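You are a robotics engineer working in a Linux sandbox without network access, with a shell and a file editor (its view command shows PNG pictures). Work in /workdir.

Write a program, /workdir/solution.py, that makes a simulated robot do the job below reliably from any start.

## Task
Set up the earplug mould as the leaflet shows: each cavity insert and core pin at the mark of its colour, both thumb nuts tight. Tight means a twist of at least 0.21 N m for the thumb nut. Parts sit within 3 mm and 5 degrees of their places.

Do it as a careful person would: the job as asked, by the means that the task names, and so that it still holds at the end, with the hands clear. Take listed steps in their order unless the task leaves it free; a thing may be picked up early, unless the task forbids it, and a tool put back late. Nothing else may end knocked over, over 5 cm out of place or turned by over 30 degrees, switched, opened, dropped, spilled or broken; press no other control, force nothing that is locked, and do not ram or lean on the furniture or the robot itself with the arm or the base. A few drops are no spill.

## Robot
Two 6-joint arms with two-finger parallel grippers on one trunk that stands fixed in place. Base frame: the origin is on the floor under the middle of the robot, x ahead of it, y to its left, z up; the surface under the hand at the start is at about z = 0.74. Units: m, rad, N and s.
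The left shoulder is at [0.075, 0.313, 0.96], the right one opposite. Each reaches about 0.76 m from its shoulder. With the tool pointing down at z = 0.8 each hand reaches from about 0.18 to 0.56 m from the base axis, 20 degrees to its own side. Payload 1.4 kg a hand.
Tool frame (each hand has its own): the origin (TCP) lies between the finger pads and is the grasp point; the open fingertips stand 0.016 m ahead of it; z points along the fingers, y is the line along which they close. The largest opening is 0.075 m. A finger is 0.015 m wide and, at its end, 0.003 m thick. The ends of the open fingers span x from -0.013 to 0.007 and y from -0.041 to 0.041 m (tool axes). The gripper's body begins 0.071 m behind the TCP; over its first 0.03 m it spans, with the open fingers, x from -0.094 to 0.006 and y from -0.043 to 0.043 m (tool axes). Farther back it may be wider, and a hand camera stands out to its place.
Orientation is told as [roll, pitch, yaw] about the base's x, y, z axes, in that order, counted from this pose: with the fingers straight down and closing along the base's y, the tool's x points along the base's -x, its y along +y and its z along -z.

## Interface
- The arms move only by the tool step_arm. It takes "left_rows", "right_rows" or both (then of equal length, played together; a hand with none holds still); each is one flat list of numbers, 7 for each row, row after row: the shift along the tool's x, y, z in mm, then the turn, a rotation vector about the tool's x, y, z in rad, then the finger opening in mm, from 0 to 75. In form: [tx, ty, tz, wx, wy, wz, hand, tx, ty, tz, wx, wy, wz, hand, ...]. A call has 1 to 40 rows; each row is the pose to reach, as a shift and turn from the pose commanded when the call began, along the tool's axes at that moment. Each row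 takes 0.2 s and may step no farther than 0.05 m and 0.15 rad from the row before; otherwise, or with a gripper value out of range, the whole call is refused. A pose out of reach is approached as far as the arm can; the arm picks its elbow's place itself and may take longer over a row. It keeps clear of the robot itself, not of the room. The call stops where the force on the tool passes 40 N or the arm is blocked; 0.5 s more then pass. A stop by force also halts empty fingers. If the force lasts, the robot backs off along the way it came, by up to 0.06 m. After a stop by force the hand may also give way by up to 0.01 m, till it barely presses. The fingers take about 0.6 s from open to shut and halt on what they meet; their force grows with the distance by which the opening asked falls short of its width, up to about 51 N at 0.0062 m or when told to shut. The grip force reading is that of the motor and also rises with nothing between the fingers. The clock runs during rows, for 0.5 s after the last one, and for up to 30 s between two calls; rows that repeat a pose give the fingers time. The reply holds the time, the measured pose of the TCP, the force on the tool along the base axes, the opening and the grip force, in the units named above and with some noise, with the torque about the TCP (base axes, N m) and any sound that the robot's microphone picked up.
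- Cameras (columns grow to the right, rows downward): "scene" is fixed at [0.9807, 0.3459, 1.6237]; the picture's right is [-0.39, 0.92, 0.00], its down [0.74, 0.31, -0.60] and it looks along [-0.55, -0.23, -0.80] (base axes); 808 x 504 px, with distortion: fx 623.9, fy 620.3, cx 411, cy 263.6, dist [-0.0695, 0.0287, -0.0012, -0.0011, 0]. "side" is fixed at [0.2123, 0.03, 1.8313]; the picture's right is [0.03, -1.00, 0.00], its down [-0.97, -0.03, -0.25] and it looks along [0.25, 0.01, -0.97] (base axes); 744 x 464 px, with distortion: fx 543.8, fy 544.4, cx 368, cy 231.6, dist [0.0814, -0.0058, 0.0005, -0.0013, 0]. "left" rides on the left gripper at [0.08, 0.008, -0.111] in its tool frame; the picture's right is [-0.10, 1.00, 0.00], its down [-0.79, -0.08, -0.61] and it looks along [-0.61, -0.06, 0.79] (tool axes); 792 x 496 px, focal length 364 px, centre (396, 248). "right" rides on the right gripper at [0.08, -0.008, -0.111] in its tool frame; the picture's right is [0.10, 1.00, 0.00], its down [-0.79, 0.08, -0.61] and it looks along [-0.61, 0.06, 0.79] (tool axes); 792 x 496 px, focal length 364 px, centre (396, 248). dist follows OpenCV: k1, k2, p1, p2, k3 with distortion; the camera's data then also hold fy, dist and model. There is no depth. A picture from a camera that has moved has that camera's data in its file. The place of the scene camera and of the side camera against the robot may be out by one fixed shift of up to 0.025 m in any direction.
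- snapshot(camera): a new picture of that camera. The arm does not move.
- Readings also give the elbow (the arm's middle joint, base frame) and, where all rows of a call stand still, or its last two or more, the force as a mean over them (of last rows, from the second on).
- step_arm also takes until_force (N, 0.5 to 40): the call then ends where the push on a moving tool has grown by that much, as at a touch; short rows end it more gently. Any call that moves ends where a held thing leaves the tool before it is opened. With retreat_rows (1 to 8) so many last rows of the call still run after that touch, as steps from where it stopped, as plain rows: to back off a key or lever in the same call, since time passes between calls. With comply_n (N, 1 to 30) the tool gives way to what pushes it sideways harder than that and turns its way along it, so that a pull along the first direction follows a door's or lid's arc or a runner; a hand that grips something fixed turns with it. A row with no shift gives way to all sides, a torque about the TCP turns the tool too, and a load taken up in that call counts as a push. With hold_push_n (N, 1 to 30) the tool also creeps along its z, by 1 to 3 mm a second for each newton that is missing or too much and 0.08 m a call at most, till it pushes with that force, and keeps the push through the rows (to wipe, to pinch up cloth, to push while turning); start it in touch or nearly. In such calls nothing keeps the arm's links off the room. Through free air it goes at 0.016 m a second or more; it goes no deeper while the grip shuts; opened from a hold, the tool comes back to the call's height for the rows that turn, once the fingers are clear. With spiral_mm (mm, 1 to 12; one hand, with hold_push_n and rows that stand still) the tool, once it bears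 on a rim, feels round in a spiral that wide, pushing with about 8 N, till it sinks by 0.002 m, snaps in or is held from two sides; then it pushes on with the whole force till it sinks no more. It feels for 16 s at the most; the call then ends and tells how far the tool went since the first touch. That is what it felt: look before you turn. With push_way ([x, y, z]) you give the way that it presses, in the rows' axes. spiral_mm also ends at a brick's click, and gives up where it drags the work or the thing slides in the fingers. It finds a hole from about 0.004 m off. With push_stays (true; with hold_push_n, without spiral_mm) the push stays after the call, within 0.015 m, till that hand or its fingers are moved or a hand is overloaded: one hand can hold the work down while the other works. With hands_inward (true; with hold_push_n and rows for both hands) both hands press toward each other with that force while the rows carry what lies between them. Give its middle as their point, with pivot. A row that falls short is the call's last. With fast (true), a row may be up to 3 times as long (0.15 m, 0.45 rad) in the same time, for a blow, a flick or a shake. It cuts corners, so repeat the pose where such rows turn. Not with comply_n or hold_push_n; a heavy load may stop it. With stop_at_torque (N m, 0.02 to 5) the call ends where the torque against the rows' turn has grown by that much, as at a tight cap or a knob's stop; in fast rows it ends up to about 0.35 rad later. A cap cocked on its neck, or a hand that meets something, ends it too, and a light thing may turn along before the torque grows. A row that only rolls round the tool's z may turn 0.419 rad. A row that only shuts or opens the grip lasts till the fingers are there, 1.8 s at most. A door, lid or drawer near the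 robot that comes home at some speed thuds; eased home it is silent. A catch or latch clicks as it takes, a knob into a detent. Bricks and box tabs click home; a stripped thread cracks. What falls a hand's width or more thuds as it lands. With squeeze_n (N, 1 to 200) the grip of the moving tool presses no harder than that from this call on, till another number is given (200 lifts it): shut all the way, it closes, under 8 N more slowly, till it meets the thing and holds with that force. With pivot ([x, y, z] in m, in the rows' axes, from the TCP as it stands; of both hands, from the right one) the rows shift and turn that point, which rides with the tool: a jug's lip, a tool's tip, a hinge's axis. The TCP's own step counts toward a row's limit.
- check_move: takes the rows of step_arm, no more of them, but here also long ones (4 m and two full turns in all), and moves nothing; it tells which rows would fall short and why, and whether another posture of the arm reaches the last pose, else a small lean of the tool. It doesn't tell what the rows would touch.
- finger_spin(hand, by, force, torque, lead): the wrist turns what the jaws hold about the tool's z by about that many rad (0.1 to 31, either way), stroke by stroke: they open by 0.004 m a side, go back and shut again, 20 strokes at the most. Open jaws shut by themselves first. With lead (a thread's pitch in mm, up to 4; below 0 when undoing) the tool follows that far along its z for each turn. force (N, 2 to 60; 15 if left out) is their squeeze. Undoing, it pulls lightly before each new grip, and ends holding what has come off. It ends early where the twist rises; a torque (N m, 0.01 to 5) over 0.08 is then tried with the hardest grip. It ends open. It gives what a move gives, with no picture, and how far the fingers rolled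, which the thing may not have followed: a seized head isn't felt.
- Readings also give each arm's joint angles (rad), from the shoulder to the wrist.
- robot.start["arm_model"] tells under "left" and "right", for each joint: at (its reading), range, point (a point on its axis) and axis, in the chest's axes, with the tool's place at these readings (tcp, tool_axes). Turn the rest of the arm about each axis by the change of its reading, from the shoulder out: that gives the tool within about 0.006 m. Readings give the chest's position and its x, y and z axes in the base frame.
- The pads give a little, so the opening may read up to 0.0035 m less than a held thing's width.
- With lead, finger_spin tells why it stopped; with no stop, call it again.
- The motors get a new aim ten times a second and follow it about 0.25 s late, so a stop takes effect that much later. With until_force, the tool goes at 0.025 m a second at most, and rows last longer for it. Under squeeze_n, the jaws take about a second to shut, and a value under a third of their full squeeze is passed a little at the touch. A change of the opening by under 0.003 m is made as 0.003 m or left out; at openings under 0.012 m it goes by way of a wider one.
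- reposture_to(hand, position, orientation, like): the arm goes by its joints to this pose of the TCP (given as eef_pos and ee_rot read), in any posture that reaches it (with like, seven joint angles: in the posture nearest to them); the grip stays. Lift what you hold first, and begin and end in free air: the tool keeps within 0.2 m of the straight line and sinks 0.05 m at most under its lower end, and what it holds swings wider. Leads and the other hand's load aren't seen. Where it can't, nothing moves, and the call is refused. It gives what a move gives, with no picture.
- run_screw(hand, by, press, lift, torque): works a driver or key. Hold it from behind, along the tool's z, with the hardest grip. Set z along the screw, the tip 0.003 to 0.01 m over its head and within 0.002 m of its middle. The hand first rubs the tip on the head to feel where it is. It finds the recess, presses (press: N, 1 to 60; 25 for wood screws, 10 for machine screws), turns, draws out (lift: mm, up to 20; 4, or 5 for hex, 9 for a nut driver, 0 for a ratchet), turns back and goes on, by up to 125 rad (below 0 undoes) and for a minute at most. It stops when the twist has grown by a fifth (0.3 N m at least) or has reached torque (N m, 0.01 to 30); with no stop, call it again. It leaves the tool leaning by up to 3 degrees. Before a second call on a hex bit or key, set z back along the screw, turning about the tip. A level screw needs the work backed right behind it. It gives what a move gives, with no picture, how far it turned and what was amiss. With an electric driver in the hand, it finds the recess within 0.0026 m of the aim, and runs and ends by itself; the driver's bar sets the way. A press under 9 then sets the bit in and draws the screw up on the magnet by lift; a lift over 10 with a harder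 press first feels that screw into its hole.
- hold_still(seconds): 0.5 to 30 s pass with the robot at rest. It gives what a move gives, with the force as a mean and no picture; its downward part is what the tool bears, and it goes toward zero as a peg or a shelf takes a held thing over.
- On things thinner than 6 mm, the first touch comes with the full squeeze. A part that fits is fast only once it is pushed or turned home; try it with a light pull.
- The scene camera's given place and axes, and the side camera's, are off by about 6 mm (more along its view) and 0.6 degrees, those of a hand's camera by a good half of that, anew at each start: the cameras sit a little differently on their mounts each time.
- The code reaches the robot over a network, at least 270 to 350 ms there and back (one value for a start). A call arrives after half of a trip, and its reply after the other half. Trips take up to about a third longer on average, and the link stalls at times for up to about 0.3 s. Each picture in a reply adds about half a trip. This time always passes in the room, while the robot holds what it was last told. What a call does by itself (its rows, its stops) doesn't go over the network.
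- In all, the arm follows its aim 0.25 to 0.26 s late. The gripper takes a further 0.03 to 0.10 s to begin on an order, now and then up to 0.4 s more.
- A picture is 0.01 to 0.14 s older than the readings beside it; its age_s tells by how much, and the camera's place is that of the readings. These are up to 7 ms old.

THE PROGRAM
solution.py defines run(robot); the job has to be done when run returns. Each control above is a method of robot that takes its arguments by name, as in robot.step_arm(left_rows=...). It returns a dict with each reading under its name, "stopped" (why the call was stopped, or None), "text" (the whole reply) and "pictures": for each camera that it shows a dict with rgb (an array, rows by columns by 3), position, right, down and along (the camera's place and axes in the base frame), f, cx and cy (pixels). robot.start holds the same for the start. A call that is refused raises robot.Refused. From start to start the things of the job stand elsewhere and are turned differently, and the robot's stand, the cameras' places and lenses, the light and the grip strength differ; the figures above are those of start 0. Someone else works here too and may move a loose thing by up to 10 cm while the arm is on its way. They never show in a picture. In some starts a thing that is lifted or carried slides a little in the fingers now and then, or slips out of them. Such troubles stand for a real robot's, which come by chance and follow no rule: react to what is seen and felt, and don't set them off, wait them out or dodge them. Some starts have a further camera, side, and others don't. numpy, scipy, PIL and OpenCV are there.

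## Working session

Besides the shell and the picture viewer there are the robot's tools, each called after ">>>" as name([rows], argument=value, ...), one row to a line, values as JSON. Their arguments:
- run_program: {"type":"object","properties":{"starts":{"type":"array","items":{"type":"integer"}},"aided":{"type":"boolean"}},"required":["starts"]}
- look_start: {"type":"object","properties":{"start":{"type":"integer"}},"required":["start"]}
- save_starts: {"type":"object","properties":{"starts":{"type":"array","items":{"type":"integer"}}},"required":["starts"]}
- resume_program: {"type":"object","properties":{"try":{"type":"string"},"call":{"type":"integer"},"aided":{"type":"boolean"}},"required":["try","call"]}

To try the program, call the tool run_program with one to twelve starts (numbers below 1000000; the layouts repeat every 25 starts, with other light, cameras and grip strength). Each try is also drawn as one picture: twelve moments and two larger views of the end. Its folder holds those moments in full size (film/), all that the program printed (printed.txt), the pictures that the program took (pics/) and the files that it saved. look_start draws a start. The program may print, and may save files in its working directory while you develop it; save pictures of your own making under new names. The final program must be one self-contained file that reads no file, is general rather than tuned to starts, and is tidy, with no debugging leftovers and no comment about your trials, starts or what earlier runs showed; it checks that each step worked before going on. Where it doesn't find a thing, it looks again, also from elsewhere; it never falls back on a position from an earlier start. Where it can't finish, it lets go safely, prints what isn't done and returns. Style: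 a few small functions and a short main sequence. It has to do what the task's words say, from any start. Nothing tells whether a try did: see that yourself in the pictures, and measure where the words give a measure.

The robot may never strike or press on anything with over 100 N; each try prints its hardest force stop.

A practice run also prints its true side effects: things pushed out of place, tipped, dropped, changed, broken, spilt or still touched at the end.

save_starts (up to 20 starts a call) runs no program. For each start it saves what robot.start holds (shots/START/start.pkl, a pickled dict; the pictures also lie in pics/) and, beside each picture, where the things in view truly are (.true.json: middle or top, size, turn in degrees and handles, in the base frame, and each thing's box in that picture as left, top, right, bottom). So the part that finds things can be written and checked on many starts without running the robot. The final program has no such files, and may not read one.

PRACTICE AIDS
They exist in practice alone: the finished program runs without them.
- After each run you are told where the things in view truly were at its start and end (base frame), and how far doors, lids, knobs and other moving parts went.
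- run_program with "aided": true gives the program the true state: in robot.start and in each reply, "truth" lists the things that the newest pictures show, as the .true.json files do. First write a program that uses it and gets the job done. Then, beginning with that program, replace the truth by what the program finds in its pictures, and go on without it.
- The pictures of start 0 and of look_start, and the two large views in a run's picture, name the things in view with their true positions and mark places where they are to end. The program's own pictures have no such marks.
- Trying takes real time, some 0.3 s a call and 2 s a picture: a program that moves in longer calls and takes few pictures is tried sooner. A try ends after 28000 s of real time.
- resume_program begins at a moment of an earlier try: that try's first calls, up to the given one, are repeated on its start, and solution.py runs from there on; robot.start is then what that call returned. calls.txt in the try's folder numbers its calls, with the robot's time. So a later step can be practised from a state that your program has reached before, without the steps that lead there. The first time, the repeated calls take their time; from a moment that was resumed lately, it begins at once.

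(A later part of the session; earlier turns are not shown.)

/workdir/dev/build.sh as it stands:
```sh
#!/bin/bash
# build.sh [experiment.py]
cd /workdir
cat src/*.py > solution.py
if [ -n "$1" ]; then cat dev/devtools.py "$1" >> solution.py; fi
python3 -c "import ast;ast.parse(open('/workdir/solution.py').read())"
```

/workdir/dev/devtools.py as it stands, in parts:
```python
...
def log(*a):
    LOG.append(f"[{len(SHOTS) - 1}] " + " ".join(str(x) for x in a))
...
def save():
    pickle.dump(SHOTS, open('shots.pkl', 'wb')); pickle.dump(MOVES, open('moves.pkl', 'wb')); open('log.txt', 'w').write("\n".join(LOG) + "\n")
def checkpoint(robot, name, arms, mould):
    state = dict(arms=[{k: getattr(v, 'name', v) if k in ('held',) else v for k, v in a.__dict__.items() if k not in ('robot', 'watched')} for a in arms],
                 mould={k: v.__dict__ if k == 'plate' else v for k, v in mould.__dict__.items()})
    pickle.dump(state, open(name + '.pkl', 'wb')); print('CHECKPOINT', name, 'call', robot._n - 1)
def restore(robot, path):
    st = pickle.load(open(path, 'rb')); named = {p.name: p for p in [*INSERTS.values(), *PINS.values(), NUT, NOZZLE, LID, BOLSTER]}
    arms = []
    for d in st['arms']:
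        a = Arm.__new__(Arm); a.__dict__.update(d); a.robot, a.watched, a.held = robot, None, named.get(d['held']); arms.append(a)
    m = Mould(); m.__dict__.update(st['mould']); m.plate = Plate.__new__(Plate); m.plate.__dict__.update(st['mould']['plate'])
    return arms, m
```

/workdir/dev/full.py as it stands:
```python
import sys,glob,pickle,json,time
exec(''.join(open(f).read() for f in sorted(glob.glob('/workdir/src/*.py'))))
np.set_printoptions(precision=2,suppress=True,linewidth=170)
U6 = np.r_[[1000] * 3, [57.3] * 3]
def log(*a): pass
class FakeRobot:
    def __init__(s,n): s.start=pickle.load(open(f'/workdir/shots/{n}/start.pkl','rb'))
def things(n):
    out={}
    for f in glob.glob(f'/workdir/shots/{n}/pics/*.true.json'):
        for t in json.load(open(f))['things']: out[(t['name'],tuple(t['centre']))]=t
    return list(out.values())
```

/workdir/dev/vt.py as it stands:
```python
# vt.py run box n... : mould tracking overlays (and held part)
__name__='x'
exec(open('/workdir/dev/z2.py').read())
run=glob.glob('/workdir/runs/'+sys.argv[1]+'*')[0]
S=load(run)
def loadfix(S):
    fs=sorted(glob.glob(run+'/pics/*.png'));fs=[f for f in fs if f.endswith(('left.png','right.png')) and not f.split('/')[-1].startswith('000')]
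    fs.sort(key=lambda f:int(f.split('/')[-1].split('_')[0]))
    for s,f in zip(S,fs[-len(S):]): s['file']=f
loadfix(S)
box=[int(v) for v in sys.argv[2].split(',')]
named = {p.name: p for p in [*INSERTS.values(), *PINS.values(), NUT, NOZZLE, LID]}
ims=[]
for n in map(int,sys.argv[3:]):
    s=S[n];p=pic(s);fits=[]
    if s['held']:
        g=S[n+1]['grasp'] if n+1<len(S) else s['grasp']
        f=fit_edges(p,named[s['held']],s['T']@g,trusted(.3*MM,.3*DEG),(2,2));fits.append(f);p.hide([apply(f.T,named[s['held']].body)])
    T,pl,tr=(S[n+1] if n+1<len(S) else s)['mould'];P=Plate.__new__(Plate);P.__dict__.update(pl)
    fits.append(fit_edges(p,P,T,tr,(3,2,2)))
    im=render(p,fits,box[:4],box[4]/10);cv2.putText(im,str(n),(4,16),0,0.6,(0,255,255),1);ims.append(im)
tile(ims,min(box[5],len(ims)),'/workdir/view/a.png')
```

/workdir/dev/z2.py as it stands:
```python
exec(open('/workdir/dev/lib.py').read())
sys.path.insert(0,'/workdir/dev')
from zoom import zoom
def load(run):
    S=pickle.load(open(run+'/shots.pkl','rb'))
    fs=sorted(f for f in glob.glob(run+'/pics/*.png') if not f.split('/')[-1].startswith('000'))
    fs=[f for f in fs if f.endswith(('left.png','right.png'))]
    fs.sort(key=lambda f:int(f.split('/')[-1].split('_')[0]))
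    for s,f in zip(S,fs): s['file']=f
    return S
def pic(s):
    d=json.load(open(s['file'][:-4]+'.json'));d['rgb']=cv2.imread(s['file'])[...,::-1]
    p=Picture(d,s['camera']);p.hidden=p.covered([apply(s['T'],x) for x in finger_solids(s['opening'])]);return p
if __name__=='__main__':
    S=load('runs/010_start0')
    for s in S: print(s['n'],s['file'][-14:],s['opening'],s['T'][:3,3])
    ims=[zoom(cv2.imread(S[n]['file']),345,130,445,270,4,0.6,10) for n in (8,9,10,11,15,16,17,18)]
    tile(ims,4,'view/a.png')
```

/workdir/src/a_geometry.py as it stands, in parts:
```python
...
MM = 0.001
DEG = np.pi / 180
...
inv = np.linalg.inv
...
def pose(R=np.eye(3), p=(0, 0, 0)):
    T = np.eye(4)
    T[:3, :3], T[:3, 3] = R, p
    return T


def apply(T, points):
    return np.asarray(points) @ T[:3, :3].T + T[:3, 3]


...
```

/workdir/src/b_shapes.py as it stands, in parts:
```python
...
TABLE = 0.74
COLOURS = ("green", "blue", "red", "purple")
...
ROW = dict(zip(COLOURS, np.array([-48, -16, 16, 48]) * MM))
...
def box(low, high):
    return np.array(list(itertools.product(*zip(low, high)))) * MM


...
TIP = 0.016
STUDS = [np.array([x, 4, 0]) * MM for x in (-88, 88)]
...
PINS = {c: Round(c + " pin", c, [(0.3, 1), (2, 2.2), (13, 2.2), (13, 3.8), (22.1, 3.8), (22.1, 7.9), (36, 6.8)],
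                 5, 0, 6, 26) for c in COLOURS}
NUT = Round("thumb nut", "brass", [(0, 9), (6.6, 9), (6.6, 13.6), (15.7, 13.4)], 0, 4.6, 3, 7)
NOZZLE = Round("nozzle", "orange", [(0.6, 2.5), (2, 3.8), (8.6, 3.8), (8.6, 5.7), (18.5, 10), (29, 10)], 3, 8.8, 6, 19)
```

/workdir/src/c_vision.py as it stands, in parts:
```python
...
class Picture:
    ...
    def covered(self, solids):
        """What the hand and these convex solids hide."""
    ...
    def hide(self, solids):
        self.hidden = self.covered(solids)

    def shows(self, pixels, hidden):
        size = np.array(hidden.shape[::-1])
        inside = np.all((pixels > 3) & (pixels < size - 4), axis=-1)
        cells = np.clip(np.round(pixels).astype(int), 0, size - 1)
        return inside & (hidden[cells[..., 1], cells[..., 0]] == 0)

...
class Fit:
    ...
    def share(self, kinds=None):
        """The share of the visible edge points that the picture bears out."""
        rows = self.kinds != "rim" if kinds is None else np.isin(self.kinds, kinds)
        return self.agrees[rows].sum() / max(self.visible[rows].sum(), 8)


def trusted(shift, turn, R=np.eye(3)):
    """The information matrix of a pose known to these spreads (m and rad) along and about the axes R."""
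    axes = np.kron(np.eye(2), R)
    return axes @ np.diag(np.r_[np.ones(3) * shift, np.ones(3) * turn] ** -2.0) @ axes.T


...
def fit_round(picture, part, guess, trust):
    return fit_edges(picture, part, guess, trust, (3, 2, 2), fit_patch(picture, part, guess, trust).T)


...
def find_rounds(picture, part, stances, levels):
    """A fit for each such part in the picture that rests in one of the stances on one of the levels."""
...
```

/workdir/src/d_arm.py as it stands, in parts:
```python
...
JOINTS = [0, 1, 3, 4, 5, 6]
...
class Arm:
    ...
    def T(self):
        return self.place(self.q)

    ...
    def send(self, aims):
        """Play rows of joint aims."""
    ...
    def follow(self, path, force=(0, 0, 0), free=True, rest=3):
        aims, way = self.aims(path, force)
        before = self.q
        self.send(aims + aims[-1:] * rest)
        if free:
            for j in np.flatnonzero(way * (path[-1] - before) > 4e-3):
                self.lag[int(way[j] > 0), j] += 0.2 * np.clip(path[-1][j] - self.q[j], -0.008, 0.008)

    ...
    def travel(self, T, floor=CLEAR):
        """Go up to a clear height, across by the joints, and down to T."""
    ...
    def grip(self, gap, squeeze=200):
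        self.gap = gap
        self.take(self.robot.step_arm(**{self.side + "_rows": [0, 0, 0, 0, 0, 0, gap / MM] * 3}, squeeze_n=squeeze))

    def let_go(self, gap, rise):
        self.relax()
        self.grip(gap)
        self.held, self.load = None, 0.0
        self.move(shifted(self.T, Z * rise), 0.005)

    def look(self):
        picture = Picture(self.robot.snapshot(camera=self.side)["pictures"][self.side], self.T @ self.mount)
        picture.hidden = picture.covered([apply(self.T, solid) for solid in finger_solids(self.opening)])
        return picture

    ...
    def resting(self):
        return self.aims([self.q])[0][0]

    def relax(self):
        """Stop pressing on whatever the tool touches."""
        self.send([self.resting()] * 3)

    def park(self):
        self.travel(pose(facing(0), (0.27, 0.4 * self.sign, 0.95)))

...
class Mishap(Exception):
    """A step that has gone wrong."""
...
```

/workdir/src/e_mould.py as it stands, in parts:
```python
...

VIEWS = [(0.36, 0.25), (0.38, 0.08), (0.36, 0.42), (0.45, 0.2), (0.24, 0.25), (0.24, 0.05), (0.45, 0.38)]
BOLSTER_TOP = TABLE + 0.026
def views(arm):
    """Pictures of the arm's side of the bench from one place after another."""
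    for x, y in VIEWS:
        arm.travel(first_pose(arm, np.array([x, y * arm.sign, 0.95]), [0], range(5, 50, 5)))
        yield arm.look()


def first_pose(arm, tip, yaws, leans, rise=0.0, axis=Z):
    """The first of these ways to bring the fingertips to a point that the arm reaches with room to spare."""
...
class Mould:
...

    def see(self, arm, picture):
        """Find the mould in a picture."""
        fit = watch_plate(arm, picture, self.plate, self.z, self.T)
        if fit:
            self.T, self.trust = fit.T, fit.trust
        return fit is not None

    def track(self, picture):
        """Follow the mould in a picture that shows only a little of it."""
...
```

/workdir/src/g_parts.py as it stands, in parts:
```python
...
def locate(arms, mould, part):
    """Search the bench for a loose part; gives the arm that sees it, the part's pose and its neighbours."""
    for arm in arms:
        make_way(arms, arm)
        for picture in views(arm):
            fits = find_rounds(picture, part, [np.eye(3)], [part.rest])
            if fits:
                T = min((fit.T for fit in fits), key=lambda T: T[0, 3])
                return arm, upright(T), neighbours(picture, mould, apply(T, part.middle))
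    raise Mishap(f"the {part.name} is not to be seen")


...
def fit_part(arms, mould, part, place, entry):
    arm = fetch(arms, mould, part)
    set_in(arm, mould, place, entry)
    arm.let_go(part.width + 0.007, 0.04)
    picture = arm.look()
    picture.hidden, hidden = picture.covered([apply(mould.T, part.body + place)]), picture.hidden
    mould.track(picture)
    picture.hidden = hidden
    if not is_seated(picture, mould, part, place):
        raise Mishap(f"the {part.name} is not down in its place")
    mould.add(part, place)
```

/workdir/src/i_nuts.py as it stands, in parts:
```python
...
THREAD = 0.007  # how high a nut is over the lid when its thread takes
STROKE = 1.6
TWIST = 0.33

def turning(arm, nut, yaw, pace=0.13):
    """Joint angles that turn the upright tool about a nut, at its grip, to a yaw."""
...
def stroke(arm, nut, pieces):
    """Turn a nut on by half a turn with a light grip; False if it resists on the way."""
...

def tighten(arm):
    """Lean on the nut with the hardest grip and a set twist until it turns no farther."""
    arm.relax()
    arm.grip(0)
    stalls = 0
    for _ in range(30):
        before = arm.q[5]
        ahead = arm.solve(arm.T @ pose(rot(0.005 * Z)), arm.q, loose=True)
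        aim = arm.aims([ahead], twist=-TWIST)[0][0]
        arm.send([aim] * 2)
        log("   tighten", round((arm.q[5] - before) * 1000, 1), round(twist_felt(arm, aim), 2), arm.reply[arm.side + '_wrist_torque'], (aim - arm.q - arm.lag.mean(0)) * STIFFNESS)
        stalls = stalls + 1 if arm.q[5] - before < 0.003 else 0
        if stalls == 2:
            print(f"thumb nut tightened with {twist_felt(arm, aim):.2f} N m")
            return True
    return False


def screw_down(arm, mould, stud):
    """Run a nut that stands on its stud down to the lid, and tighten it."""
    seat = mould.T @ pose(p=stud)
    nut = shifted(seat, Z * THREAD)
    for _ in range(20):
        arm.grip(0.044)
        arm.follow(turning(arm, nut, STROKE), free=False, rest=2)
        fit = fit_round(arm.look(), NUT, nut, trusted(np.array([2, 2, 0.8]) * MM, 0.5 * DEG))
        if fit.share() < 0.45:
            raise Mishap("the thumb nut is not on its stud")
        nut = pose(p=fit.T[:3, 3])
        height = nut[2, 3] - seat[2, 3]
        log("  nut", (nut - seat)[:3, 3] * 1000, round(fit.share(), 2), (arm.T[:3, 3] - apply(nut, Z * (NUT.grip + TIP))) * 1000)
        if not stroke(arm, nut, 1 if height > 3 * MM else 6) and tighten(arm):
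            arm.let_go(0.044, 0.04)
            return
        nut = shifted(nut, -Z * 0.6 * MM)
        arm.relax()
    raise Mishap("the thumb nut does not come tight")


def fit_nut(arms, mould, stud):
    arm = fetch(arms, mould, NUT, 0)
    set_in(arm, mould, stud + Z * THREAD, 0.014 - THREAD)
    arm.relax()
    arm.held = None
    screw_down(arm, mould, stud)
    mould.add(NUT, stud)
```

>>> resume_program(try="023_start0", call=632)

```text
start 0: the program ran to its end; ended at 1432 s after 93 calls; force stops 0; side effects: none; picture: runs/024_start0/film.png
truly, at the start (base frame, m): mould bolster middle [0.492, 0.081, 0.773], turned -145.0 degrees; cavity insert middle [0.457, 0.294, 0.758], turned -96.0 degrees; core pin middle [0.575, 0.267, 0.764], turned -96.0 degrees; cavity insert middle [0.466, 0.39, 0.758], turned -96.0 degrees; core pin middle [0.53, 0.271, 0.764], turned -96.0 degrees; cavity insert middle [0.452, 0.246, 0.758], turned -96.0 degrees; core pin middle [0.583, 0.346, 0.764], turned -96.0 degrees; cavity insert middle [0.462, 0.342, 0.758], turned -96.0 degrees; core pin middle [0.538, 0.351, 0.764], turned -96.0 degrees; mould lid plate middle [0.566, -0.146, 0.761], turned -92.0 degrees; filling nozzle middle [0.466, -0.143, 0.76], turned -92.0 degrees; thumb nut middle [0.468, -0.083, 0.752], turned -92.0 degrees; thumb nut middle [0.463, -0.23, 0.752], turned -58.0 degrees; insert tray middle [0.514, 0.313, 0.754], turned -96.0 degrees; plate tray middle [0.516, -0.144, 0.748], turned -92.0 degrees
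truly, at the end (base frame, m): mould bolster middle [0.313, -0.047, 0.773], turned -114.0 degrees; core pin middle [0.575, 0.267, 0.764], turned -96.0 degrees; core pin middle [0.53, 0.271, 0.764], turned -96.0 degrees; core pin middle [0.583, 0.346, 0.764], turned -96.0 degrees; core pin middle [0.538, 0.351, 0.764], turned -96.0 degrees; mould lid plate middle [0.317, -0.048, 0.787], turned -114.0 degrees; filling nozzle middle [0.466, -0.143, 0.76], turned -92.0 degrees; thumb nut middle [0.281, -0.129, 0.8], turned -130.0 degrees; thumb nut middle [0.353, 0.032, 0.8], turned 16.0 degrees; plate tray middle [0.516, -0.144, 0.748], turned -92.0 degrees; insert tray middle [0.514, 0.313, 0.754], turned -96.0 degrees
free d6 18.1 q6 -820 w [-0.03 -0.01  0.06]
free d6 13.9 q6 -735 w [-0.02  0.01  0.08]
free d6 -16.0 q6 -820 w [ 0.    0.   -0.05]
free d6 -12.9 q6 -906 w [ 0.   -0.01 -0.06]
free d6 13.3 q6 -819 w [-0.02  0.02  0.07]
free d6 -15.8 q6 -904 w [-0.01 -0.04 -0.05]
load 20 d6 17.5 q6 -68 w [0.12 0.19 0.08]
load 30 d6 27.0 q6 -66 w [0.08 0.19 0.14]
load 40 d6 34.3 q6 -61 w [0.12 0.25 0.2 ]
load 50 d6 41.7 q6 -54 w [0.13 0.22 0.21]
load 60 d6 41.9 q6 -37 w [0.15 0.28 0.24]
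load 70 d6 46.4 q6 -14 w [0.19 0.28 0.29]
load 80 d6 48.3 q6 17 w [0.15 0.16 0.36]
load 90 d6 55.1 q6 52 w [0.2  0.21 0.4 ]
load 60 d6 49.9 q6 61 w [0.29 0.24 0.3 ]
load 30 d6 29.0 q6 61 w [0.16 0.16 0.14]
load 0 d6 1.0 q6 59 w [0.17 0.18 0.02]
time: 1425.5
left_eef_pos: [0.2565, 0.398, 0.952]
left_ee_rot: [0.018, 0.002, 0.089]
left_ft_force: [-1.1, 0.1, 0.5]
left_mean force: [-0.12, 0.0, 0.07]
left_wrist_torque: [0.0, -0.02, 0.03]
left_finger_gap: 0.0314
left_grasp_force: 0.1
left_joint angles: [-0.389, -0.038, 0.0, 1.976, 1.201, 1.588, -0.3]
left_elbow: [0.069, 0.304, 1.224]
right_eef_pos: [0.282, -0.1362, 0.8196]
right_ee_rot: [-0.022, 0.059, 0.578]
right_ft_force: [2.0, 0.0, -0.3]
right_mean force: [1.59, -0.66, 0.07]
right_wrist_torque: [0.18, 0.18, 0.03]
right_finger_gap: 0.0262
right_grasp_force: 51.4
right_joint angles: [0.637, 0.419, 0.0, 2.0, 0.782, 1.588, 0.059]
right_elbow: [0.1622, -0.2242, 1.2011]
chest position: [0.0, 0.0002, 0.9599]
chest axes: [[1.0, 0.0, 0.0], [0.0, 1.0, 0.0], [0.0, 0.0, 1.0]]
```

```bash
cd /workdir && cat > exp/e8.py <<'EOF'
def run(robot):
    try:
        arms, mould = restore(robot, '/workdir/runs/023_start0/nuts.pkl'); left, right = arms
        arm = right
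        def truth():
            r = robot.snapshot(camera='right')
            t = r['truth']; t = t['things'] if isinstance(t, dict) else t
            n = [x for x in t if 'nut' in x['name'] and x['centre'][1] < -0.05]
            return [{k: v for k, v in x.items() if k not in ('name', 'box', 'size')} for x in n]
        def rd(aim, tag):
            r = arm.reply
            m = np.array(r['right_joint angles'])[JOINTS]
            print(tag, 'd6', round((aim[5]-m[5])*1000,1), 'q6', round(m[5]*1000), 'w', r['right_wrist_torque'][2], truth(), [l for l in r['text'].split('\n') if 'sound' in l or 'crack' in l])
        nut = mould.T @ pose(p=STUDS[1]*X + Z*0.002)
        arm.follow(turning(arm, nut, 1), free=False, rest=2)
        fit = fit_round(arm.look(), NUT, nut, trusted(np.array([2, 2, 0.8]) * MM, 0.5 * DEG))
        nut = pose(p=fit.T[:3, 3])
        arm.follow(turning(arm, nut, 1.1), free=False, rest=2)
        arm.grip(0); arm.relax()
        for d in (0, 40, 50, 60, 60, 70, 70, 80, 80, 90, 90, 100, 100, 120, 120, 140, 140, 160, 160, 190, 190, 220, 220, 0):
            aim = arm.resting() + np.eye(6)[5]*d*1e-3
            arm.send([aim]*3); rd(aim, 'load %d' % d); 
        arm.let_go(0.044, 0.04)
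    finally: save()
EOF
dev/build.sh exp/e8.py
```

```text
(no output)
```

>>> resume_program(try="023_start0", call=632, aided=true)

```text
start 0: the program ran to its end; ended at 1362 s after 56 calls; force stops 0; side effects: none; picture: runs/025_start0/film.png
truly, at the start (base frame, m): mould bolster middle [0.492, 0.081, 0.773], turned -145.0 degrees; cavity insert middle [0.457, 0.294, 0.758], turned -96.0 degrees; core pin middle [0.575, 0.267, 0.764], turned -96.0 degrees; cavity insert middle [0.466, 0.39, 0.758], turned -96.0 degrees; core pin middle [0.53, 0.271, 0.764], turned -96.0 degrees; cavity insert middle [0.452, 0.246, 0.758], turned -96.0 degrees; core pin middle [0.583, 0.346, 0.764], turned -96.0 degrees; cavity insert middle [0.462, 0.342, 0.758], turned -96.0 degrees; core pin middle [0.538, 0.351, 0.764], turned -96.0 degrees; mould lid plate middle [0.566, -0.146, 0.761], turned -92.0 degrees; filling nozzle middle [0.466, -0.143, 0.76], turned -92.0 degrees; thumb nut middle [0.468, -0.083, 0.752], turned -92.0 degrees; thumb nut middle [0.463, -0.23, 0.752], turned -58.0 degrees; insert tray middle [0.514, 0.313, 0.754], turned -96.0 degrees; plate tray middle [0.516, -0.144, 0.748], turned -92.0 degrees
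truly, at the end (base frame, m): mould bolster middle [0.313, -0.047, 0.773], turned -114.0 degrees; core pin middle [0.575, 0.267, 0.764], turned -96.0 degrees; core pin middle [0.53, 0.271, 0.764], turned -96.0 degrees; core pin middle [0.583, 0.346, 0.764], turned -96.0 degrees; core pin middle [0.538, 0.351, 0.764], turned -96.0 degrees; mould lid plate middle [0.317, -0.048, 0.787], turned -114.0 degrees; filling nozzle middle [0.466, -0.143, 0.76], turned -92.0 degrees; thumb nut middle [0.281, -0.129, 0.8], turned -137.0 degrees; thumb nut middle [0.353, 0.032, 0.8], turned 16.0 degrees; plate tray middle [0.516, -0.144, 0.748], turned -92.0 degrees; insert tray middle [0.514, 0.313, 0.754], turned -96.0 degrees
 53.2 q6 -944 w 0.32 [{'centre': [0.281, -0.129, 0.8], 'yaw': -127.0, 'tilt': 0, 'foot_top_z': [0.792, 0.808]}] []
load 70 d6 60.6 q6 -935 w 0.39 [{'centre': [0.281, -0.129, 0.8], 'yaw': -127.0, 'tilt': 0, 'foot_top_z': [0.792, 0.808]}] []
load 70 d6 60.9 q6 -927 w 0.35 [{'centre': [0.281, -0.129, 0.8], 'yaw': -127.0, 'tilt': 0, 'foot_top_z': [0.792, 0.808]}] []
load 80 d6 65.4 q6 -913 w 0.49 [{'centre': [0.281, -0.129, 0.8], 'yaw': -128.0, 'tilt': 0, 'foot_top_z': [0.792, 0.808]}] []
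load 80 d6 69.7 q6 -904 w 0.48 [{'centre': [0.281, -0.129, 0.8], 'yaw': -128.0, 'tilt': 0, 'foot_top_z': [0.792, 0.808]}] []
load 90 d6 73.5 q6 -888 w 0.52 [{'centre': [0.281, -0.129, 0.8], 'yaw': -129.0, 'tilt': 0, 'foot_top_z': [0.792, 0.808]}] []
load 90 d6 73.8 q6 -873 w 0.52 [{'centre': [0.281, -0.129, 0.8], 'yaw': -130.0, 'tilt': 0, 'foot_top_z': [0.792, 0.808]}] []
load 100 d6 82.5 q6 -857 w 0.6 [{'centre': [0.281, -0.129, 0.8], 'yaw': -130.0, 'tilt': 0, 'foot_top_z': [0.792, 0.808]}] []
load 100 d6 85.6 q6 -843 w 0.63 [{'centre': [0.281, -0.129, 0.8], 'yaw': -131.0, 'tilt': 0, 'foot_top_z': [0.792, 0.808]}] []
load 120 d6 88.5 q6 -812 w 0.65 [{'centre': [0.281, -0.129, 0.8], 'yaw': -132.0, 'tilt': 0, 'foot_top_z': [0.792, 0.808]}] []
load 120 d6 92.1 q6 -785 w 0.64 [{'centre': [0.281, -0.129, 0.8], 'yaw': -132.0, 'tilt': 0, 'foot_top_z': [0.792, 0.808]}] []
load 140 d6 96.2 q6 -742 w 0.71 [{'centre': [0.281, -0.129, 0.8], 'yaw': -134.0, 'tilt': 0, 'foot_top_z': [0.792, 0.808]}] []
load 140 d6 92.2 q6 -695 w 0.66 [{'centre': [0.281, -0.129, 0.8], 'yaw': -134.0, 'tilt': 0, 'foot_top_z': [0.792, 0.808]}] []
load 160 d6 87.1 q6 -623 w 0.63 [{'centre': [0.281, -0.129, 0.8], 'yaw': -135.0, 'tilt': 0, 'foot_top_z': [0.792, 0.808]}] []
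load 160 d6 78.7 q6 -543 w 0.46 [{'centre': [0.281, -0.129, 0.8], 'yaw': -135.0, 'tilt': 0, 'foot_top_z': [0.792, 0.808]}] []
load 190 d6 63.5 q6 -417 w 0.37 [{'centre': [0.281, -0.129, 0.8], 'yaw': -135.0, 'tilt': 0, 'foot_top_z': [0.792, 0.808]}] []
load 190 d6 57.0 q6 -284 w 0.31 [{'centre': [0.281, -0.129, 0.8], 'yaw': -136.0, 'tilt': 0, 'foot_top_z': [0.792, 0.808]}] []
load 220 d6 110.5 q6 -175 w 0.79 [{'centre': [0.281, -0.129, 0.8], 'yaw': -136.0, 'tilt': 0, 'foot_top_z': [0.792, 0.808]}] []
load 220 d6 96.8 q6 -52 w 0.61 [{'centre': [0.281, -0.129, 0.8], 'yaw': -137.0, 'tilt': 0, 'foot_top_z': [0.792, 0.808]}] []
load 0 d6 -1.9 q6 -51 w -0.02 [{'centre': [0.281, -0.129, 0.8], 'yaw': -137.0, 'tilt': 0, 'foot_top_z': [0.792, 0.808]}] []
```

```bash
cd /workdir
cat > dev/rng.py <<'EOF'
exec(open('/workdir/dev/full.py').read())
import collections
D=collections.defaultdict(list)
for n in range(25):
    for t in things(n): D[t['name']].append(t['centre'])
for k,v in D.items():
    v=np.array(v);print('%18s'%k,len(v),v.min(0),v.max(0))
EOF
python3 dev/rng.py
```

```text
     mould bolster 25 [ 0.46 -0.09  0.77] [0.56 0.12 0.77]
     cavity insert 100 [0.43 0.04 0.76] [0.5  0.42 0.76]
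          core pin 100 [0.52 0.08 0.76] [0.62 0.38 0.76]
   mould lid plate 25 [ 0.52 -0.35  0.76] [ 0.62 -0.14  0.76]
    filling nozzle 25 [ 0.42 -0.35  0.76] [ 0.52 -0.14  0.76]
         thumb nut 50 [ 0.32 -0.52  0.75] [ 0.53 -0.08  0.75]
       insert tray 25 [0.5  0.12 0.75] [0.56 0.34 0.75]
        plate tray 24 [ 0.47 -0.35  0.75] [ 0.57 -0.14  0.75]
           leaflet 3 [ 0.75 -0.14  0.87] [0.78 0.18 0.87]
```

```bash
cd /workdir && python3 - <<'EOF'
import re
def sub(f, a, b):
    s=open(f).read(); assert a in s, (f, a); open(f,'w').write(s.replace(a,b))
sub('src/e_mould.py','VIEWS = [(0.36, 0.25), (0.38, 0.08), (0.36, 0.42), (0.45, 0.2), (0.24, 0.25), (0.24, 0.05), (0.45, 0.38)]',
 'VIEWS = [(0.36, 0.25, 5), (0.43, 0.22, 20), (0.38, 0.08, 5), (0.34, 0.44, 5), (0.24, 0.25, 5), (0.24, 0.05, 5),\n         (0.43, 0.38, 20), (0.43, 0.06, 20)]')
sub('src/e_mould.py','''    for x, y in VIEWS:
        arm.travel(first_pose(arm, np.array([x, y * arm.sign, 0.95]), [0], range(5, 50, 5)))''','''    for x, y, lean in VIEWS:
        arm.travel(first_pose(arm, np.array([x, y * arm.sign, 0.95]), [0], range(lean, 50, 5)))''')
sub('src/e_mould.py','''    def see(self, arm, picture):''','''    def bulk(self, margin):
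        """The corners of a box round the mould."""
        return apply(self.T, box((-105 - margin, -38 - margin, (TABLE - self.z) / MM), (105 + margin, 34 + margin, 16)))

    def see(self, arm, picture):''')
sub('src/g_parts.py','''            fits = find_rounds(picture, part, [np.eye(3)], [part.rest])
            if fits:''','''            picture.hide([mould.bulk(15)])
            fits = find_rounds(picture, part, [np.eye(3)], [part.rest])
            if fits:''')
s=open('src/i_nuts.py').read()
a=s.index('def tighten(arm):'); b=s.index('def fit_nut(')
s=s[:a]+'''def tighten(arm):
    """Lean on the nut with the hardest grip; True once it has borne the twist, False if it runs on."""
    arm.relax()
    arm.grip(0)
    borne = []
    for _ in range(10):
        before = arm.q[5]
        aim = arm.resting() + WIND_UP * np.eye(6)[5]
        arm.send([aim] * 3)
        twist = arm.reply[arm.side + "_wrist_torque"][2]
        log("   tighten", round((arm.q[5] - before) * 1000, 1), twist)
        borne = borne + [twist] if twist > TWIST and arm.q[5] - before < WIND_UP / 4 else []
        if len(borne) == 3:
            print(f"thumb nut tight: the wrist reads {np.mean(borne):.2f} N m")
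            return True
        if arm.q[5] - before > WIND_UP * 0.7:
            break
    return False


def see_nut(arm, mould, stud, height):
    """The pose of the nut on a stud, which should be about so high over the lid."""
    picture = arm.look()
    mould.track(picture.without([apply(mould.T, NUT.body + stud + Z * height)]))
    fit = fit_round(picture, NUT, mould.T @ pose(p=stud + Z * height), trusted(np.array([0.4, 0.4, 2]) * MM, 0.5 * DEG))
    log("  nut", (apply(inv(mould.T), fit.T[:3, 3]) - stud) * 1000, round(fit.share(), 2), (arm.T[:3, 3] - apply(fit.T, Z * (NUT.grip + TIP))) * 1000)
    if fit.share() < 0.45:
        raise Mishap("the thumb nut is not on its stud")
    return pose(p=fit.T[:3, 3])


def screw_down(arm, mould, stud):
    """Run a nut that stands on its stud down to the lid, and tighten it."""
    height = THREAD
    for _ in range(24):
        arm.grip(0.044)
        arm.follow(turning(arm, mould.T @ pose(p=stud + Z * height), STROKE), free=False, rest=2)
        nut = see_nut(arm, mould, stud, height)
        height = nut[2, 3] - mould.T[2, 3]
        near = height < 2 * MM
        if (not stroke(arm, nut, 6 if near else 1) or near) and tighten(arm):
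            arm.let_go(0.044, 0.04)
            return
        arm.relax()
    raise Mishap("the thumb nut does not come tight")


'''+s[b:]
s=s.replace('TWIST = 0.33','TWIST = 0.36\nWIND_UP = 0.075')
open('src/i_nuts.py','w').write(s)
sub('src/c_vision.py','''    def shows(self, pixels, hidden):''','''    def without(self, solids):
        """This picture with some solids hidden."""
        picture = copy.copy(self)
        picture.hide(solids)
        return picture

    def shows(self, pixels, hidden):''')
sub('src/g_parts.py','''    picture.hidden, hidden = picture.covered([apply(mould.T, part.body + place)]), picture.hidden
    mould.track(picture)
    picture.hidden = hidden
''','''    mould.track(picture.without([apply(mould.T, part.body + place)]))
''')
EOF
cat > exp/e9.py <<'EOF'
def run(robot):
    try:
        arms, mould = restore(robot, '/workdir/runs/023_start0/nuts.pkl'); left, right = arms
        for c in COLOURS: fit_part(arms, mould, PINS[c], np.array([ROW[c],-.006,-.022]), .009)
        checkpoint(robot,'pins',arms,mould)
        fit_part([right,left], mould, NOZZLE, np.array([0,.017,-.0086]), .008)
        right.park()
    finally: save()
EOF
dev/build.sh exp/e9.py
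```

```text
(no output)
```

>>> resume_program(try="023_start0", call=632)

```text
start 0: the program crashed; ended at 1864 s after 327 calls; force stops 0; side effects: mould cup is still touched; picture: runs/026_start0/film.png
truly, at the start (base frame, m): mould bolster middle [0.492, 0.081, 0.773], turned -145.0 degrees; cavity insert middle [0.457, 0.294, 0.758], turned -96.0 degrees; core pin middle [0.575, 0.267, 0.764], turned -96.0 degrees; cavity insert middle [0.466, 0.39, 0.758], turned -96.0 degrees; core pin middle [0.53, 0.271, 0.764], turned -96.0 degrees; cavity insert middle [0.452, 0.246, 0.758], turned -96.0 degrees; core pin middle [0.583, 0.346, 0.764], turned -96.0 degrees; cavity insert middle [0.462, 0.342, 0.758], turned -96.0 degrees; core pin middle [0.538, 0.351, 0.764], turned -96.0 degrees; mould lid plate middle [0.566, -0.146, 0.761], turned -92.0 degrees; filling nozzle middle [0.466, -0.143, 0.76], turned -92.0 degrees; thumb nut middle [0.468, -0.083, 0.752], turned -92.0 degrees; thumb nut middle [0.463, -0.23, 0.752], turned -58.0 degrees; insert tray middle [0.514, 0.313, 0.754], turned -96.0 degrees; plate tray middle [0.516, -0.144, 0.748], turned -92.0 degrees
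truly, at the end (base frame, m): mould bolster middle [0.313, -0.047, 0.773], turned -114.0 degrees; core pin middle [0.331, -0.003, 0.788], turned 153.0 degrees; core pin middle [0.318, -0.032, 0.788], turned -145.0 degrees; core pin middle [0.305, -0.06, 0.788], turned -166.0 degrees; core pin middle [0.292, -0.09, 0.788], turned -171.0 degrees; mould lid plate middle [0.317, -0.049, 0.787], turned -114.0 degrees; filling nozzle middle [0.33, -0.048, 0.811], turned 21.0 degrees; thumb nut middle [0.281, -0.129, 0.8], turned -125.0 degrees; thumb nut middle [0.353, 0.032, 0.8], turned 16.0 degrees; plate tray middle [0.516, -0.144, 0.748], turned -92.0 degrees; insert tray middle [0.514, 0.313, 0.754], turned -96.0 degrees
CHECKPOINT pins call 201
Traceback (most recent call last):
  File "solution.py", line 1417, in run
    fit_part([right,left], mould, NOZZLE, np.array([0,.017,-.0086]), .008)
    ~~~~~~~~^^^^^^^^^^^^^^^^^^^^^^^^^^^^^^^^^^^^^^^^^^^^^^^^^^^^^^^^^^^^^^
  File "solution.py", line 1190, in fit_part
    set_in(arm, mould, place, entry)
    ~~~~~~^^^^^^^^^^^^^^^^^^^^^^^^^^
  File "solution.py", line 1171, in set_in
    peck(arm, mould, place + Z * entry, R)
    ~~~~^^^^^^^^^^^^^^^^^^^^^^^^^^^^^^^^^^
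  File "solution.py", line 1161, in peck
    raise Mishap(f"the {arm.held.name} does not go in")
<run_path>.Mishap: the nozzle does not go in
```

```bash
cd /workdir && cut -c1-150 $(ls -d runs/* | tail -1)/log.txt | head -120
```

```text
[0]   take green pin [585.5  260.39 747.34] clear 0.014147194017014444 turn 0.0 [ 0.42 -0.03 -0.91]
[2]   near green pin [579.19 263.48 745.68] [ 0. -0.  1.] 0.96
[3]   near green pin [579.43 263.41 743.47] [ 0.   -0.01  1.  ] 0.88
[3]   gripped 0.0144
[3]   place clear 0.0038041442742086096 turn -69.76404472406855 view 78
[4]    held [-0.42  0.03 -0.07  0.01  0.26 -0.  ] 0.9
[5]    held [-0.13  0.12  0.17  0.05  0.11 -0.02] 0.94
[5]    track [-1.04 -1.03 -0.77 -0.25 -0.45  0.08] 0.85 156
[5]   at [-3.65  2.16 42.37]
[6]    held [-0.03 -0.01  0.13 -0.03  0.07  0.01] 0.87
[6]    track [-0.56 -1.23 -0.36 -0.17 -0.12  0.01] 0.87 166
[6]   at [-1.27  0.93 29.  ]
[7]    held [ 0.05 -0.07  0.02  0.    0.1  -0.  ] 0.94
[7]    track [-0.94 -0.94 -0.09 -0.04  0.04 -0.06] 0.9 147
[7]   at [-3.39 -0.39  2.18]
[7]    trim 11 [2.59 3.23 0.04]
[8]    held [-0.07  0.1   0.03  0.01  0.04 -0.  ] 0.77
[8]    track [-1.05  0.2  -0.89  0.06 -0.26 -0.1 ] 0.9 121
[8]   at [-3.96 -0.69 -6.64]
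[9]    held [ 0.01 -0.   -0.01 -0.01 -0.01  0.  ] 0.81
[9]    track [ 0.57 -0.79  0.8  -0.19  0.06 -0.03] 0.88 118
[9]   at [-3.75 -0.45  2.43]
[10]    held [-0.05  0.01  0.01  0.01  0.03 -0.01] 0.77
[10]    track [-0.06  0.13 -0.69 -0.01 -0.06  0.06] 0.91 127
[10]   at [-3.72 -0.36  2.4 ]
[11]    track [-0.09  0.32  0.45 -0.13  0.42 -0.01] 0.86 220
[11]  seated [ 0.03  0.11  0.74 -0.07 -0.1   0.  ] 0.73
[13]   take blue pin [540.43 267.69 747.24] clear 0.04444250967786867 turn 0.0 [ 0.42 -0.03 -0.91]
[15]   near blue pin [534.15 268.92 745.77] [ 0. -0.  1.] 0.88
[16]   near blue pin [534.89 268.95 744.19] [-0.   -0.01  1.  ] 0.85
[16]   gripped 0.0144
[16]   place clear 0.0016578155155051455 turn 0.12212689834868964 view 252
[17]    held [ 0.13  0.23  0.26 -0.04  0.23  0.02] 0.96
[19]    held [ 0.03 -0.    0.16 -0.01  0.25  0.  ] 0.96
[19]    track [-0.24 -0.24  0.26  0.2  -0.28 -0.03] 0.13 38
[19]    track [ 1.59 -2.9   2.57 -0.17  0.05  0.73] 0.48 141
[19] lost track
[19]   at [ 0.42 -0.09 42.25]
[20]    held [-0.01  0.05  0.1  -0.05  0.14  0.03] 0.96
[20]    track [ 0.26 -0.2  -1.08  0.34 -0.03  0.24] 0.18 46
[20]    track [ 1.53 -3.69  2.29  0.07  0.34  0.2 ] 0.74 209
[20]   at [-3.67 -3.8  24.89]
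[21]    held [ 0.02 -0.03  0.08 -0.01  0.1   0.  ] 0.93
[21]    track [ 0.23 -0.12 -1.07 -0.11  0.03 -0.28] 0.75 194
[21]   at [-0.25 -1.26  3.45]
[21]    trim 11 [3.17 0.15 0.  ]
[22]    held [ 0.04 -0.04  0.11 -0.03  0.19  0.01] 0.93
[22]    track [-0.65  0.44 -0.41 -0.03  0.05 -0.04] 0.75 188
[22]   at [-1.36 -2.42 -6.14]
[23]    held [ 0.03  0.01  0.06 -0.01  0.17  0.  ] 0.96
[23]    track [ 0.55 -0.56  0.26  0.02 -0.08  0.01] 0.76 188
[23]   at [-0.41 -1.83  0.88]
[24]    track [ 0.08 -0.28  0.8  -0.17 -0.04  0.03] 0.76 210
[24]  seated [-0.24 -0.1  -0.22  0.53 -0.54 -0.  ] 0.85
[26]   take red pin [598.04 344.24 746.68] clear 0.011953897402120665 turn 0.0 [ 0.42  0.03 -0.91]
[28]   near red pin [587.64 343.95 743.72] [ 0. -0.  1.] 0.86
[29]   near red pin [587.47 344.24 743.43] [ 0.   -0.01  1.  ] 0.84
[29]   gripped 0.0144
[29]   place clear 0.0022261981214499738 turn -9.697881218413219 view 213
[30]    held [-0.1   0.32  0.17 -0.14  0.12  0.07] 1.0
[31]    held [-0.08 -0.01  0.18 -0.14  0.09  0.07] 0.97
[31]    track [ 0.1  -0.65  0.05 -0.31 -0.   -0.09] 0.78 193
[31]   at [-0.82  0.56 41.04]
[32]    held [-0.04  0.08  0.14 -0.14  0.13  0.07] 1.0
[32]    track [-1.98 -0.9  -0.11  0.36  0.44 -0.24] 0.74 189
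[32]   at [-2.19  2.67 28.18]
[33]    held [-0.01  0.03  0.09 -0.15  0.05  0.07] 0.97
[33]    track [-0.53 -0.3  -0.6  -0.   -0.05 -0.06] 0.73 182
[33]   at [ 0.91  5.21 13.67]
[33]    trim 7 [0.34 0.08 0.  ]
[34]    held [-0.02  0.02  0.11 -0.05  0.19  0.02] 0.97
[34]    track [ 0.39  0.33 -1.38 -0.05 -0.15 -0.07] 0.7 175
[34]   at [ 3.51  5.31 13.81]
[35]    held [-0.11 -0.01 -0.2  -0.03  0.18  0.01] 1.0
[35]    track [ 0.04  0.26  0.37  0.15  0.01 -0.05] 0.72 180
[35]   at [ 2.79  3.51 12.9 ]
[35]    trim 8 [0.15 0.03 0.  ]
[36]    held [ 0.13 -0.05 -0.07  0.    0.29 -0.  ] 0.97
[36]    track [-0.03 -0.26 -0.19 -0.11  0.02  0.03] 0.68 172
[36]   at [ 3.06  5.89 12.89]
[37]    held [-0.11 -0.07 -0.28  0.01  0.1  -0.01] 0.86
[37]    track [ 0.28 -0.4   1.5  -0.22 -0.35  0.22] 0.64 157
[37]   at [0.57 0.92 0.8 ]
[37]    trim 11 [1.06 0.15 0.  ]
[38]    held [ 0.08 -0.   -0.14  0.05  0.06 -0.02] 0.93
[38]    track [-0.25  0.92 -0.16  0.38  0.34  0.01] 0.7 149
[38]   at [ 1.08  0.86 -6.35]
[39]    held [-0.07  0.07  0.01  0.04  0.24 -0.02] 1.0
[39]    track [ 0.32 -0.39  0.47  0.03  0.06  0.02] 0.67 135
[39]   at [ 1.21  1.32 -0.79]
[40]    track [-0.   -0.41  0.1  -0.4  -0.27 -0.06] 0.71 166
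[40]  seated [ 0.01  0.09 -0.37  0.12 -0.03 -0.  ] 0.83
[41]   take purple pin [544.54 346.8  746.87] clear 0.3127874903254663 turn 0.0 [ 0.42  0.04 -0.91]
[43]   near purple pin [538.48 348.57 745.2 ] [ 0. -0.  1.] 0.86
[44]   near purple pin [539.74 348.65 743.63] [ 0.   -0.01  1.  ] 0.88
[44]   gripped 0.0146
[44]   place clear 0.0020714968415526114 turn -9.838840399608547 view 170
[45]    held [-0.41 -0.15  0.02  0.17  0.17 -0.08] 1.0
[46]    held [-0.08  0.12  0.19  0.16  0.11 -0.08] 1.0
[46]    track [-0.07 -1.64 -0.22  0.05 -0.18  0.4 ] 0.38 79
[46]    track [-0.9  -1.87  0.66 -0.44  0.24 -0.11] 0.73 142
[46]   at [-3.83 -0.38 39.84]
[47]    held [-0.07 -0.17  0.16  0.15  0.1  -0.07] 1.0
[47]    track [-0.82 -0.69 -0.3  -0.06 -0.07  0.  ] 0.75 140
[47]   at [-0.83 -2.75 27.11]
[48]    held [ 0.01  0.03  0.08  0.08  0.07 -0.04] 1.0
[48]    track [ 0.26  0.24  0.08 -0.03 -0.09 -0.09] 0.7 127
[48]   at [-1.66 -1.33 -0.98]
[48]    trim 11 [1.82 0.27 0.01]
[49]    held [ 0.02 -0.03  0.06  0.04  0.09 -0.02] 0.96
[49]    track [-0.38 -0.07 -0.26  0.02  0.04 -0.09] 0.69 110
[49]   at [-2.34 -2.33 -7.17]
[50]    held [-0.01 -0.01  0.04  0.03  0.04 -0.02] 1.0
[50]    track [ 0.14 -0.18  0.12  0.05  0.04 -0.05] 0.66 113
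[50]   at [-1.51 -1.23  1.23]
[51]    held [ 0.   -0.05  0.02  0.02  0.03 -0.01] 1.0
[51]    track [-0.33  0.07 -0.86  0.    0.01 -0.04] 0.66 112
[51]   at [-1.5  -1.35  1.15]
[52]    track [ 0.08 -0.12  0.63 -0.18 -0.04  0.01] 0.69 121
[52]  seated [-0.01  0.09  0.29  0.41 -0.31  0.  ] 0.86
```

```bash
cd /workdir && cut -c1-150 runs/026_start0/log.txt | sed -n '121,175p'; python3 dev/vt.py 026 300,120,500,300,25,3 6 7 8 10 33 37
```

```text
[53]   take nozzle [ 486.39 -141.79  743.35] clear 0.12032052798463051 turn 0.0 [ 0.16  0.06 -0.98]
[55]   near nozzle [ 486.6  -140.51  744.94] [0.01 0.   1.  ] 0.73
[56]   near nozzle [ 485.77 -140.76  745.33] [0.03 0.01 1.  ] 0.69
[56]   gripped 0.0182
[56]   place clear 0.005612289750535626 turn 89.87704404576021 view 135
[57]    loose 0.71 0.86
[57]    held [ 2.61 -0.16 -2.03  0.01  1.48 -0.  ] 0.86
[58]    held [ 0.02  0.03 -0.01 -0.01  0.01  0.  ] 0.8
[58]    track [-0.47  0.63  0.02  0.3  -0.59 -0.04] 0.86 165
[58]   at [ 4.36  2.76 27.71]
[59]    held [ 0.01 -0.02 -0.09 -0.01 -0.06  0.  ] 0.78
[59]    track [ 0.66 -0.32  0.17 -0.2  -0.06  0.01] 0.84 140
[59]   at [ 0.52 -1.52 13.94]
[60]    held [ 0.06 -0.08 -0.08 -0.04 -0.04  0.01] 0.78
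[60]    track [ 0.28  0.05 -0.61  0.03 -0.26 -0.08] 0.84 135
[60]   at [ 1.08 -0.81  3.16]
[60]    trim 2 [0.11 0.08 0.  ]
[61]    held [ 0.02  0.06 -0.05 -0.02 -0.02  0.  ] 0.78
[61]    track [-0.49 -0.05 -0.19 -0.14  0.05  0.1 ] 0.81 128
[61]   at [-0.67  0.83  2.38]
[62]    held [-0.07 -0.08 -0.27 -0.02 -0.19  0.  ] 0.8
[62]    track [ 0.24 -0.14  0.05  0.07 -0.09 -0.11] 0.84 140
[62]   at [ 0.91 -0.47  3.28]
[62]    trim 2 [0.15 0.07 0.01]
[63]    held [ 0.03  0.02 -0.1  -0.   -0.09  0.  ] 0.76
[63]    track [-0.08 -0.18 -0.31 -0.14  0.06  0.06] 0.84 135
[63]   at [-0.77  0.28  1.9 ]
[64]    loose 0.75 0.74
[64]    held [-0.04  0.11 -0.31 -0.03 -0.16  0.01] 0.75
[64]    track [ 0.3   0.44  0.4   0.2  -0.03 -0.08] 0.86 142
[64]   at [ 0.66 -0.15  2.49]
[64]    trim 5 [0.26 0.13 0.01]
[65]    held [ 0.07  0.08 -0.22 -0.02 -0.09  0.  ] 0.78
[65]    track [-0.18 -0.42 -0.47 -0.19 -0.01  0.05] 0.88 134
[65]   at [ 0.13 -0.23  1.35]
[66]    loose 0.62 0.8
[66]    held [ 3.57 -0.35 -6.75 -0.13 -1.51  0.02] 0.8
[66]    track [0.11 0.31 0.3  0.1  0.12 0.12] 0.84 135
[66]   at [3.49 5.08 6.66]
[66]    trim 10 [0.14 0.03 0.  ]
[67]    held [ 0.13 -0.09  0.13 -0.01  0.28  0.  ] 0.83
[67]    track [-0.12 -0.26 -0.19 -0.09 -0.02 -0.08] 0.86 138
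[67]   at [-2.29  1.47  6.11]
[68]    held [-0.07  0.05 -0.18  0.03  0.08 -0.01] 0.82
[68]    track [ 0.04  0.09  0.35  0.1  -0.08 -0.05] 0.82 138
[68]   at [-0.52 -0.92  5.57]
[68]    trim 3 [0.1  0.05 0.01]
[69]    held [ 0.07 -0.02 -0.11 -0.   -0.04  0.  ] 0.82
[69]    track [-0.17 -0.33 -0.65 -0.02  0.15 -0.06] 0.83 139
[69]   at [-2.83  1.29  5.68]
[70]    loose 0.7 0.9
[70]    held [ 0.99 -0.08 -1.65 -0.01  0.09  0.  ] 0.9
[70]    track [ 0.37  0.71  0.48  0.14 -0.14 -0.05] 0.84 141
[70]   at [1.4  0.41 6.28]
[70]    trim 6 [0.08 0.06 0.  ]
```

View /workdir/view/a.png

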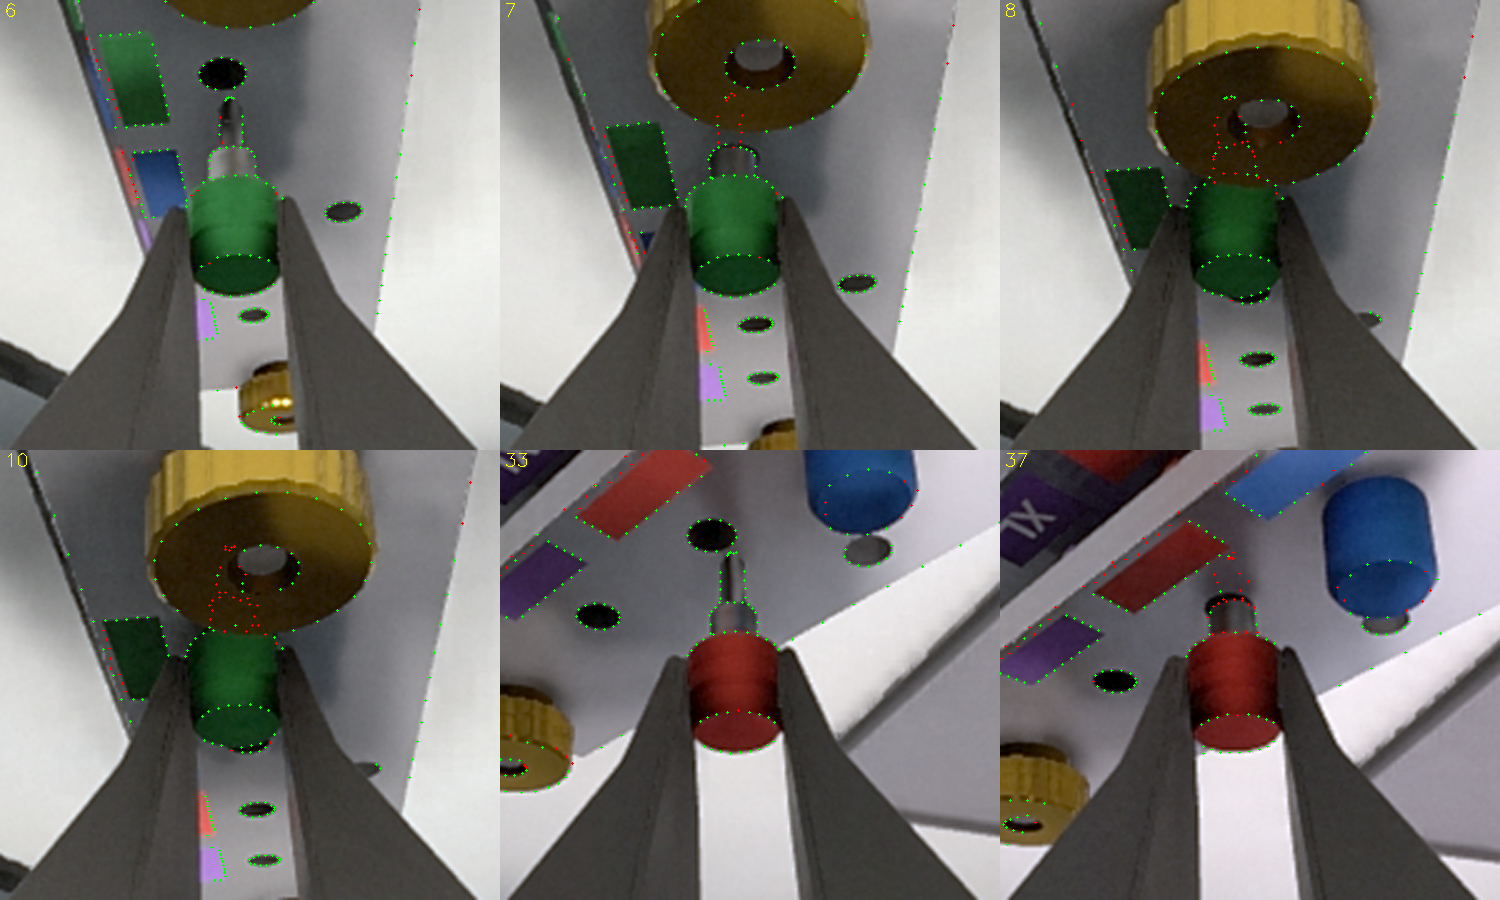

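```bash
cd /workdir && python3 dev/vt.py 026 310,120,490,300,25,4 56 58 59 60 61 65 66 70
```

```text
(no output)
```

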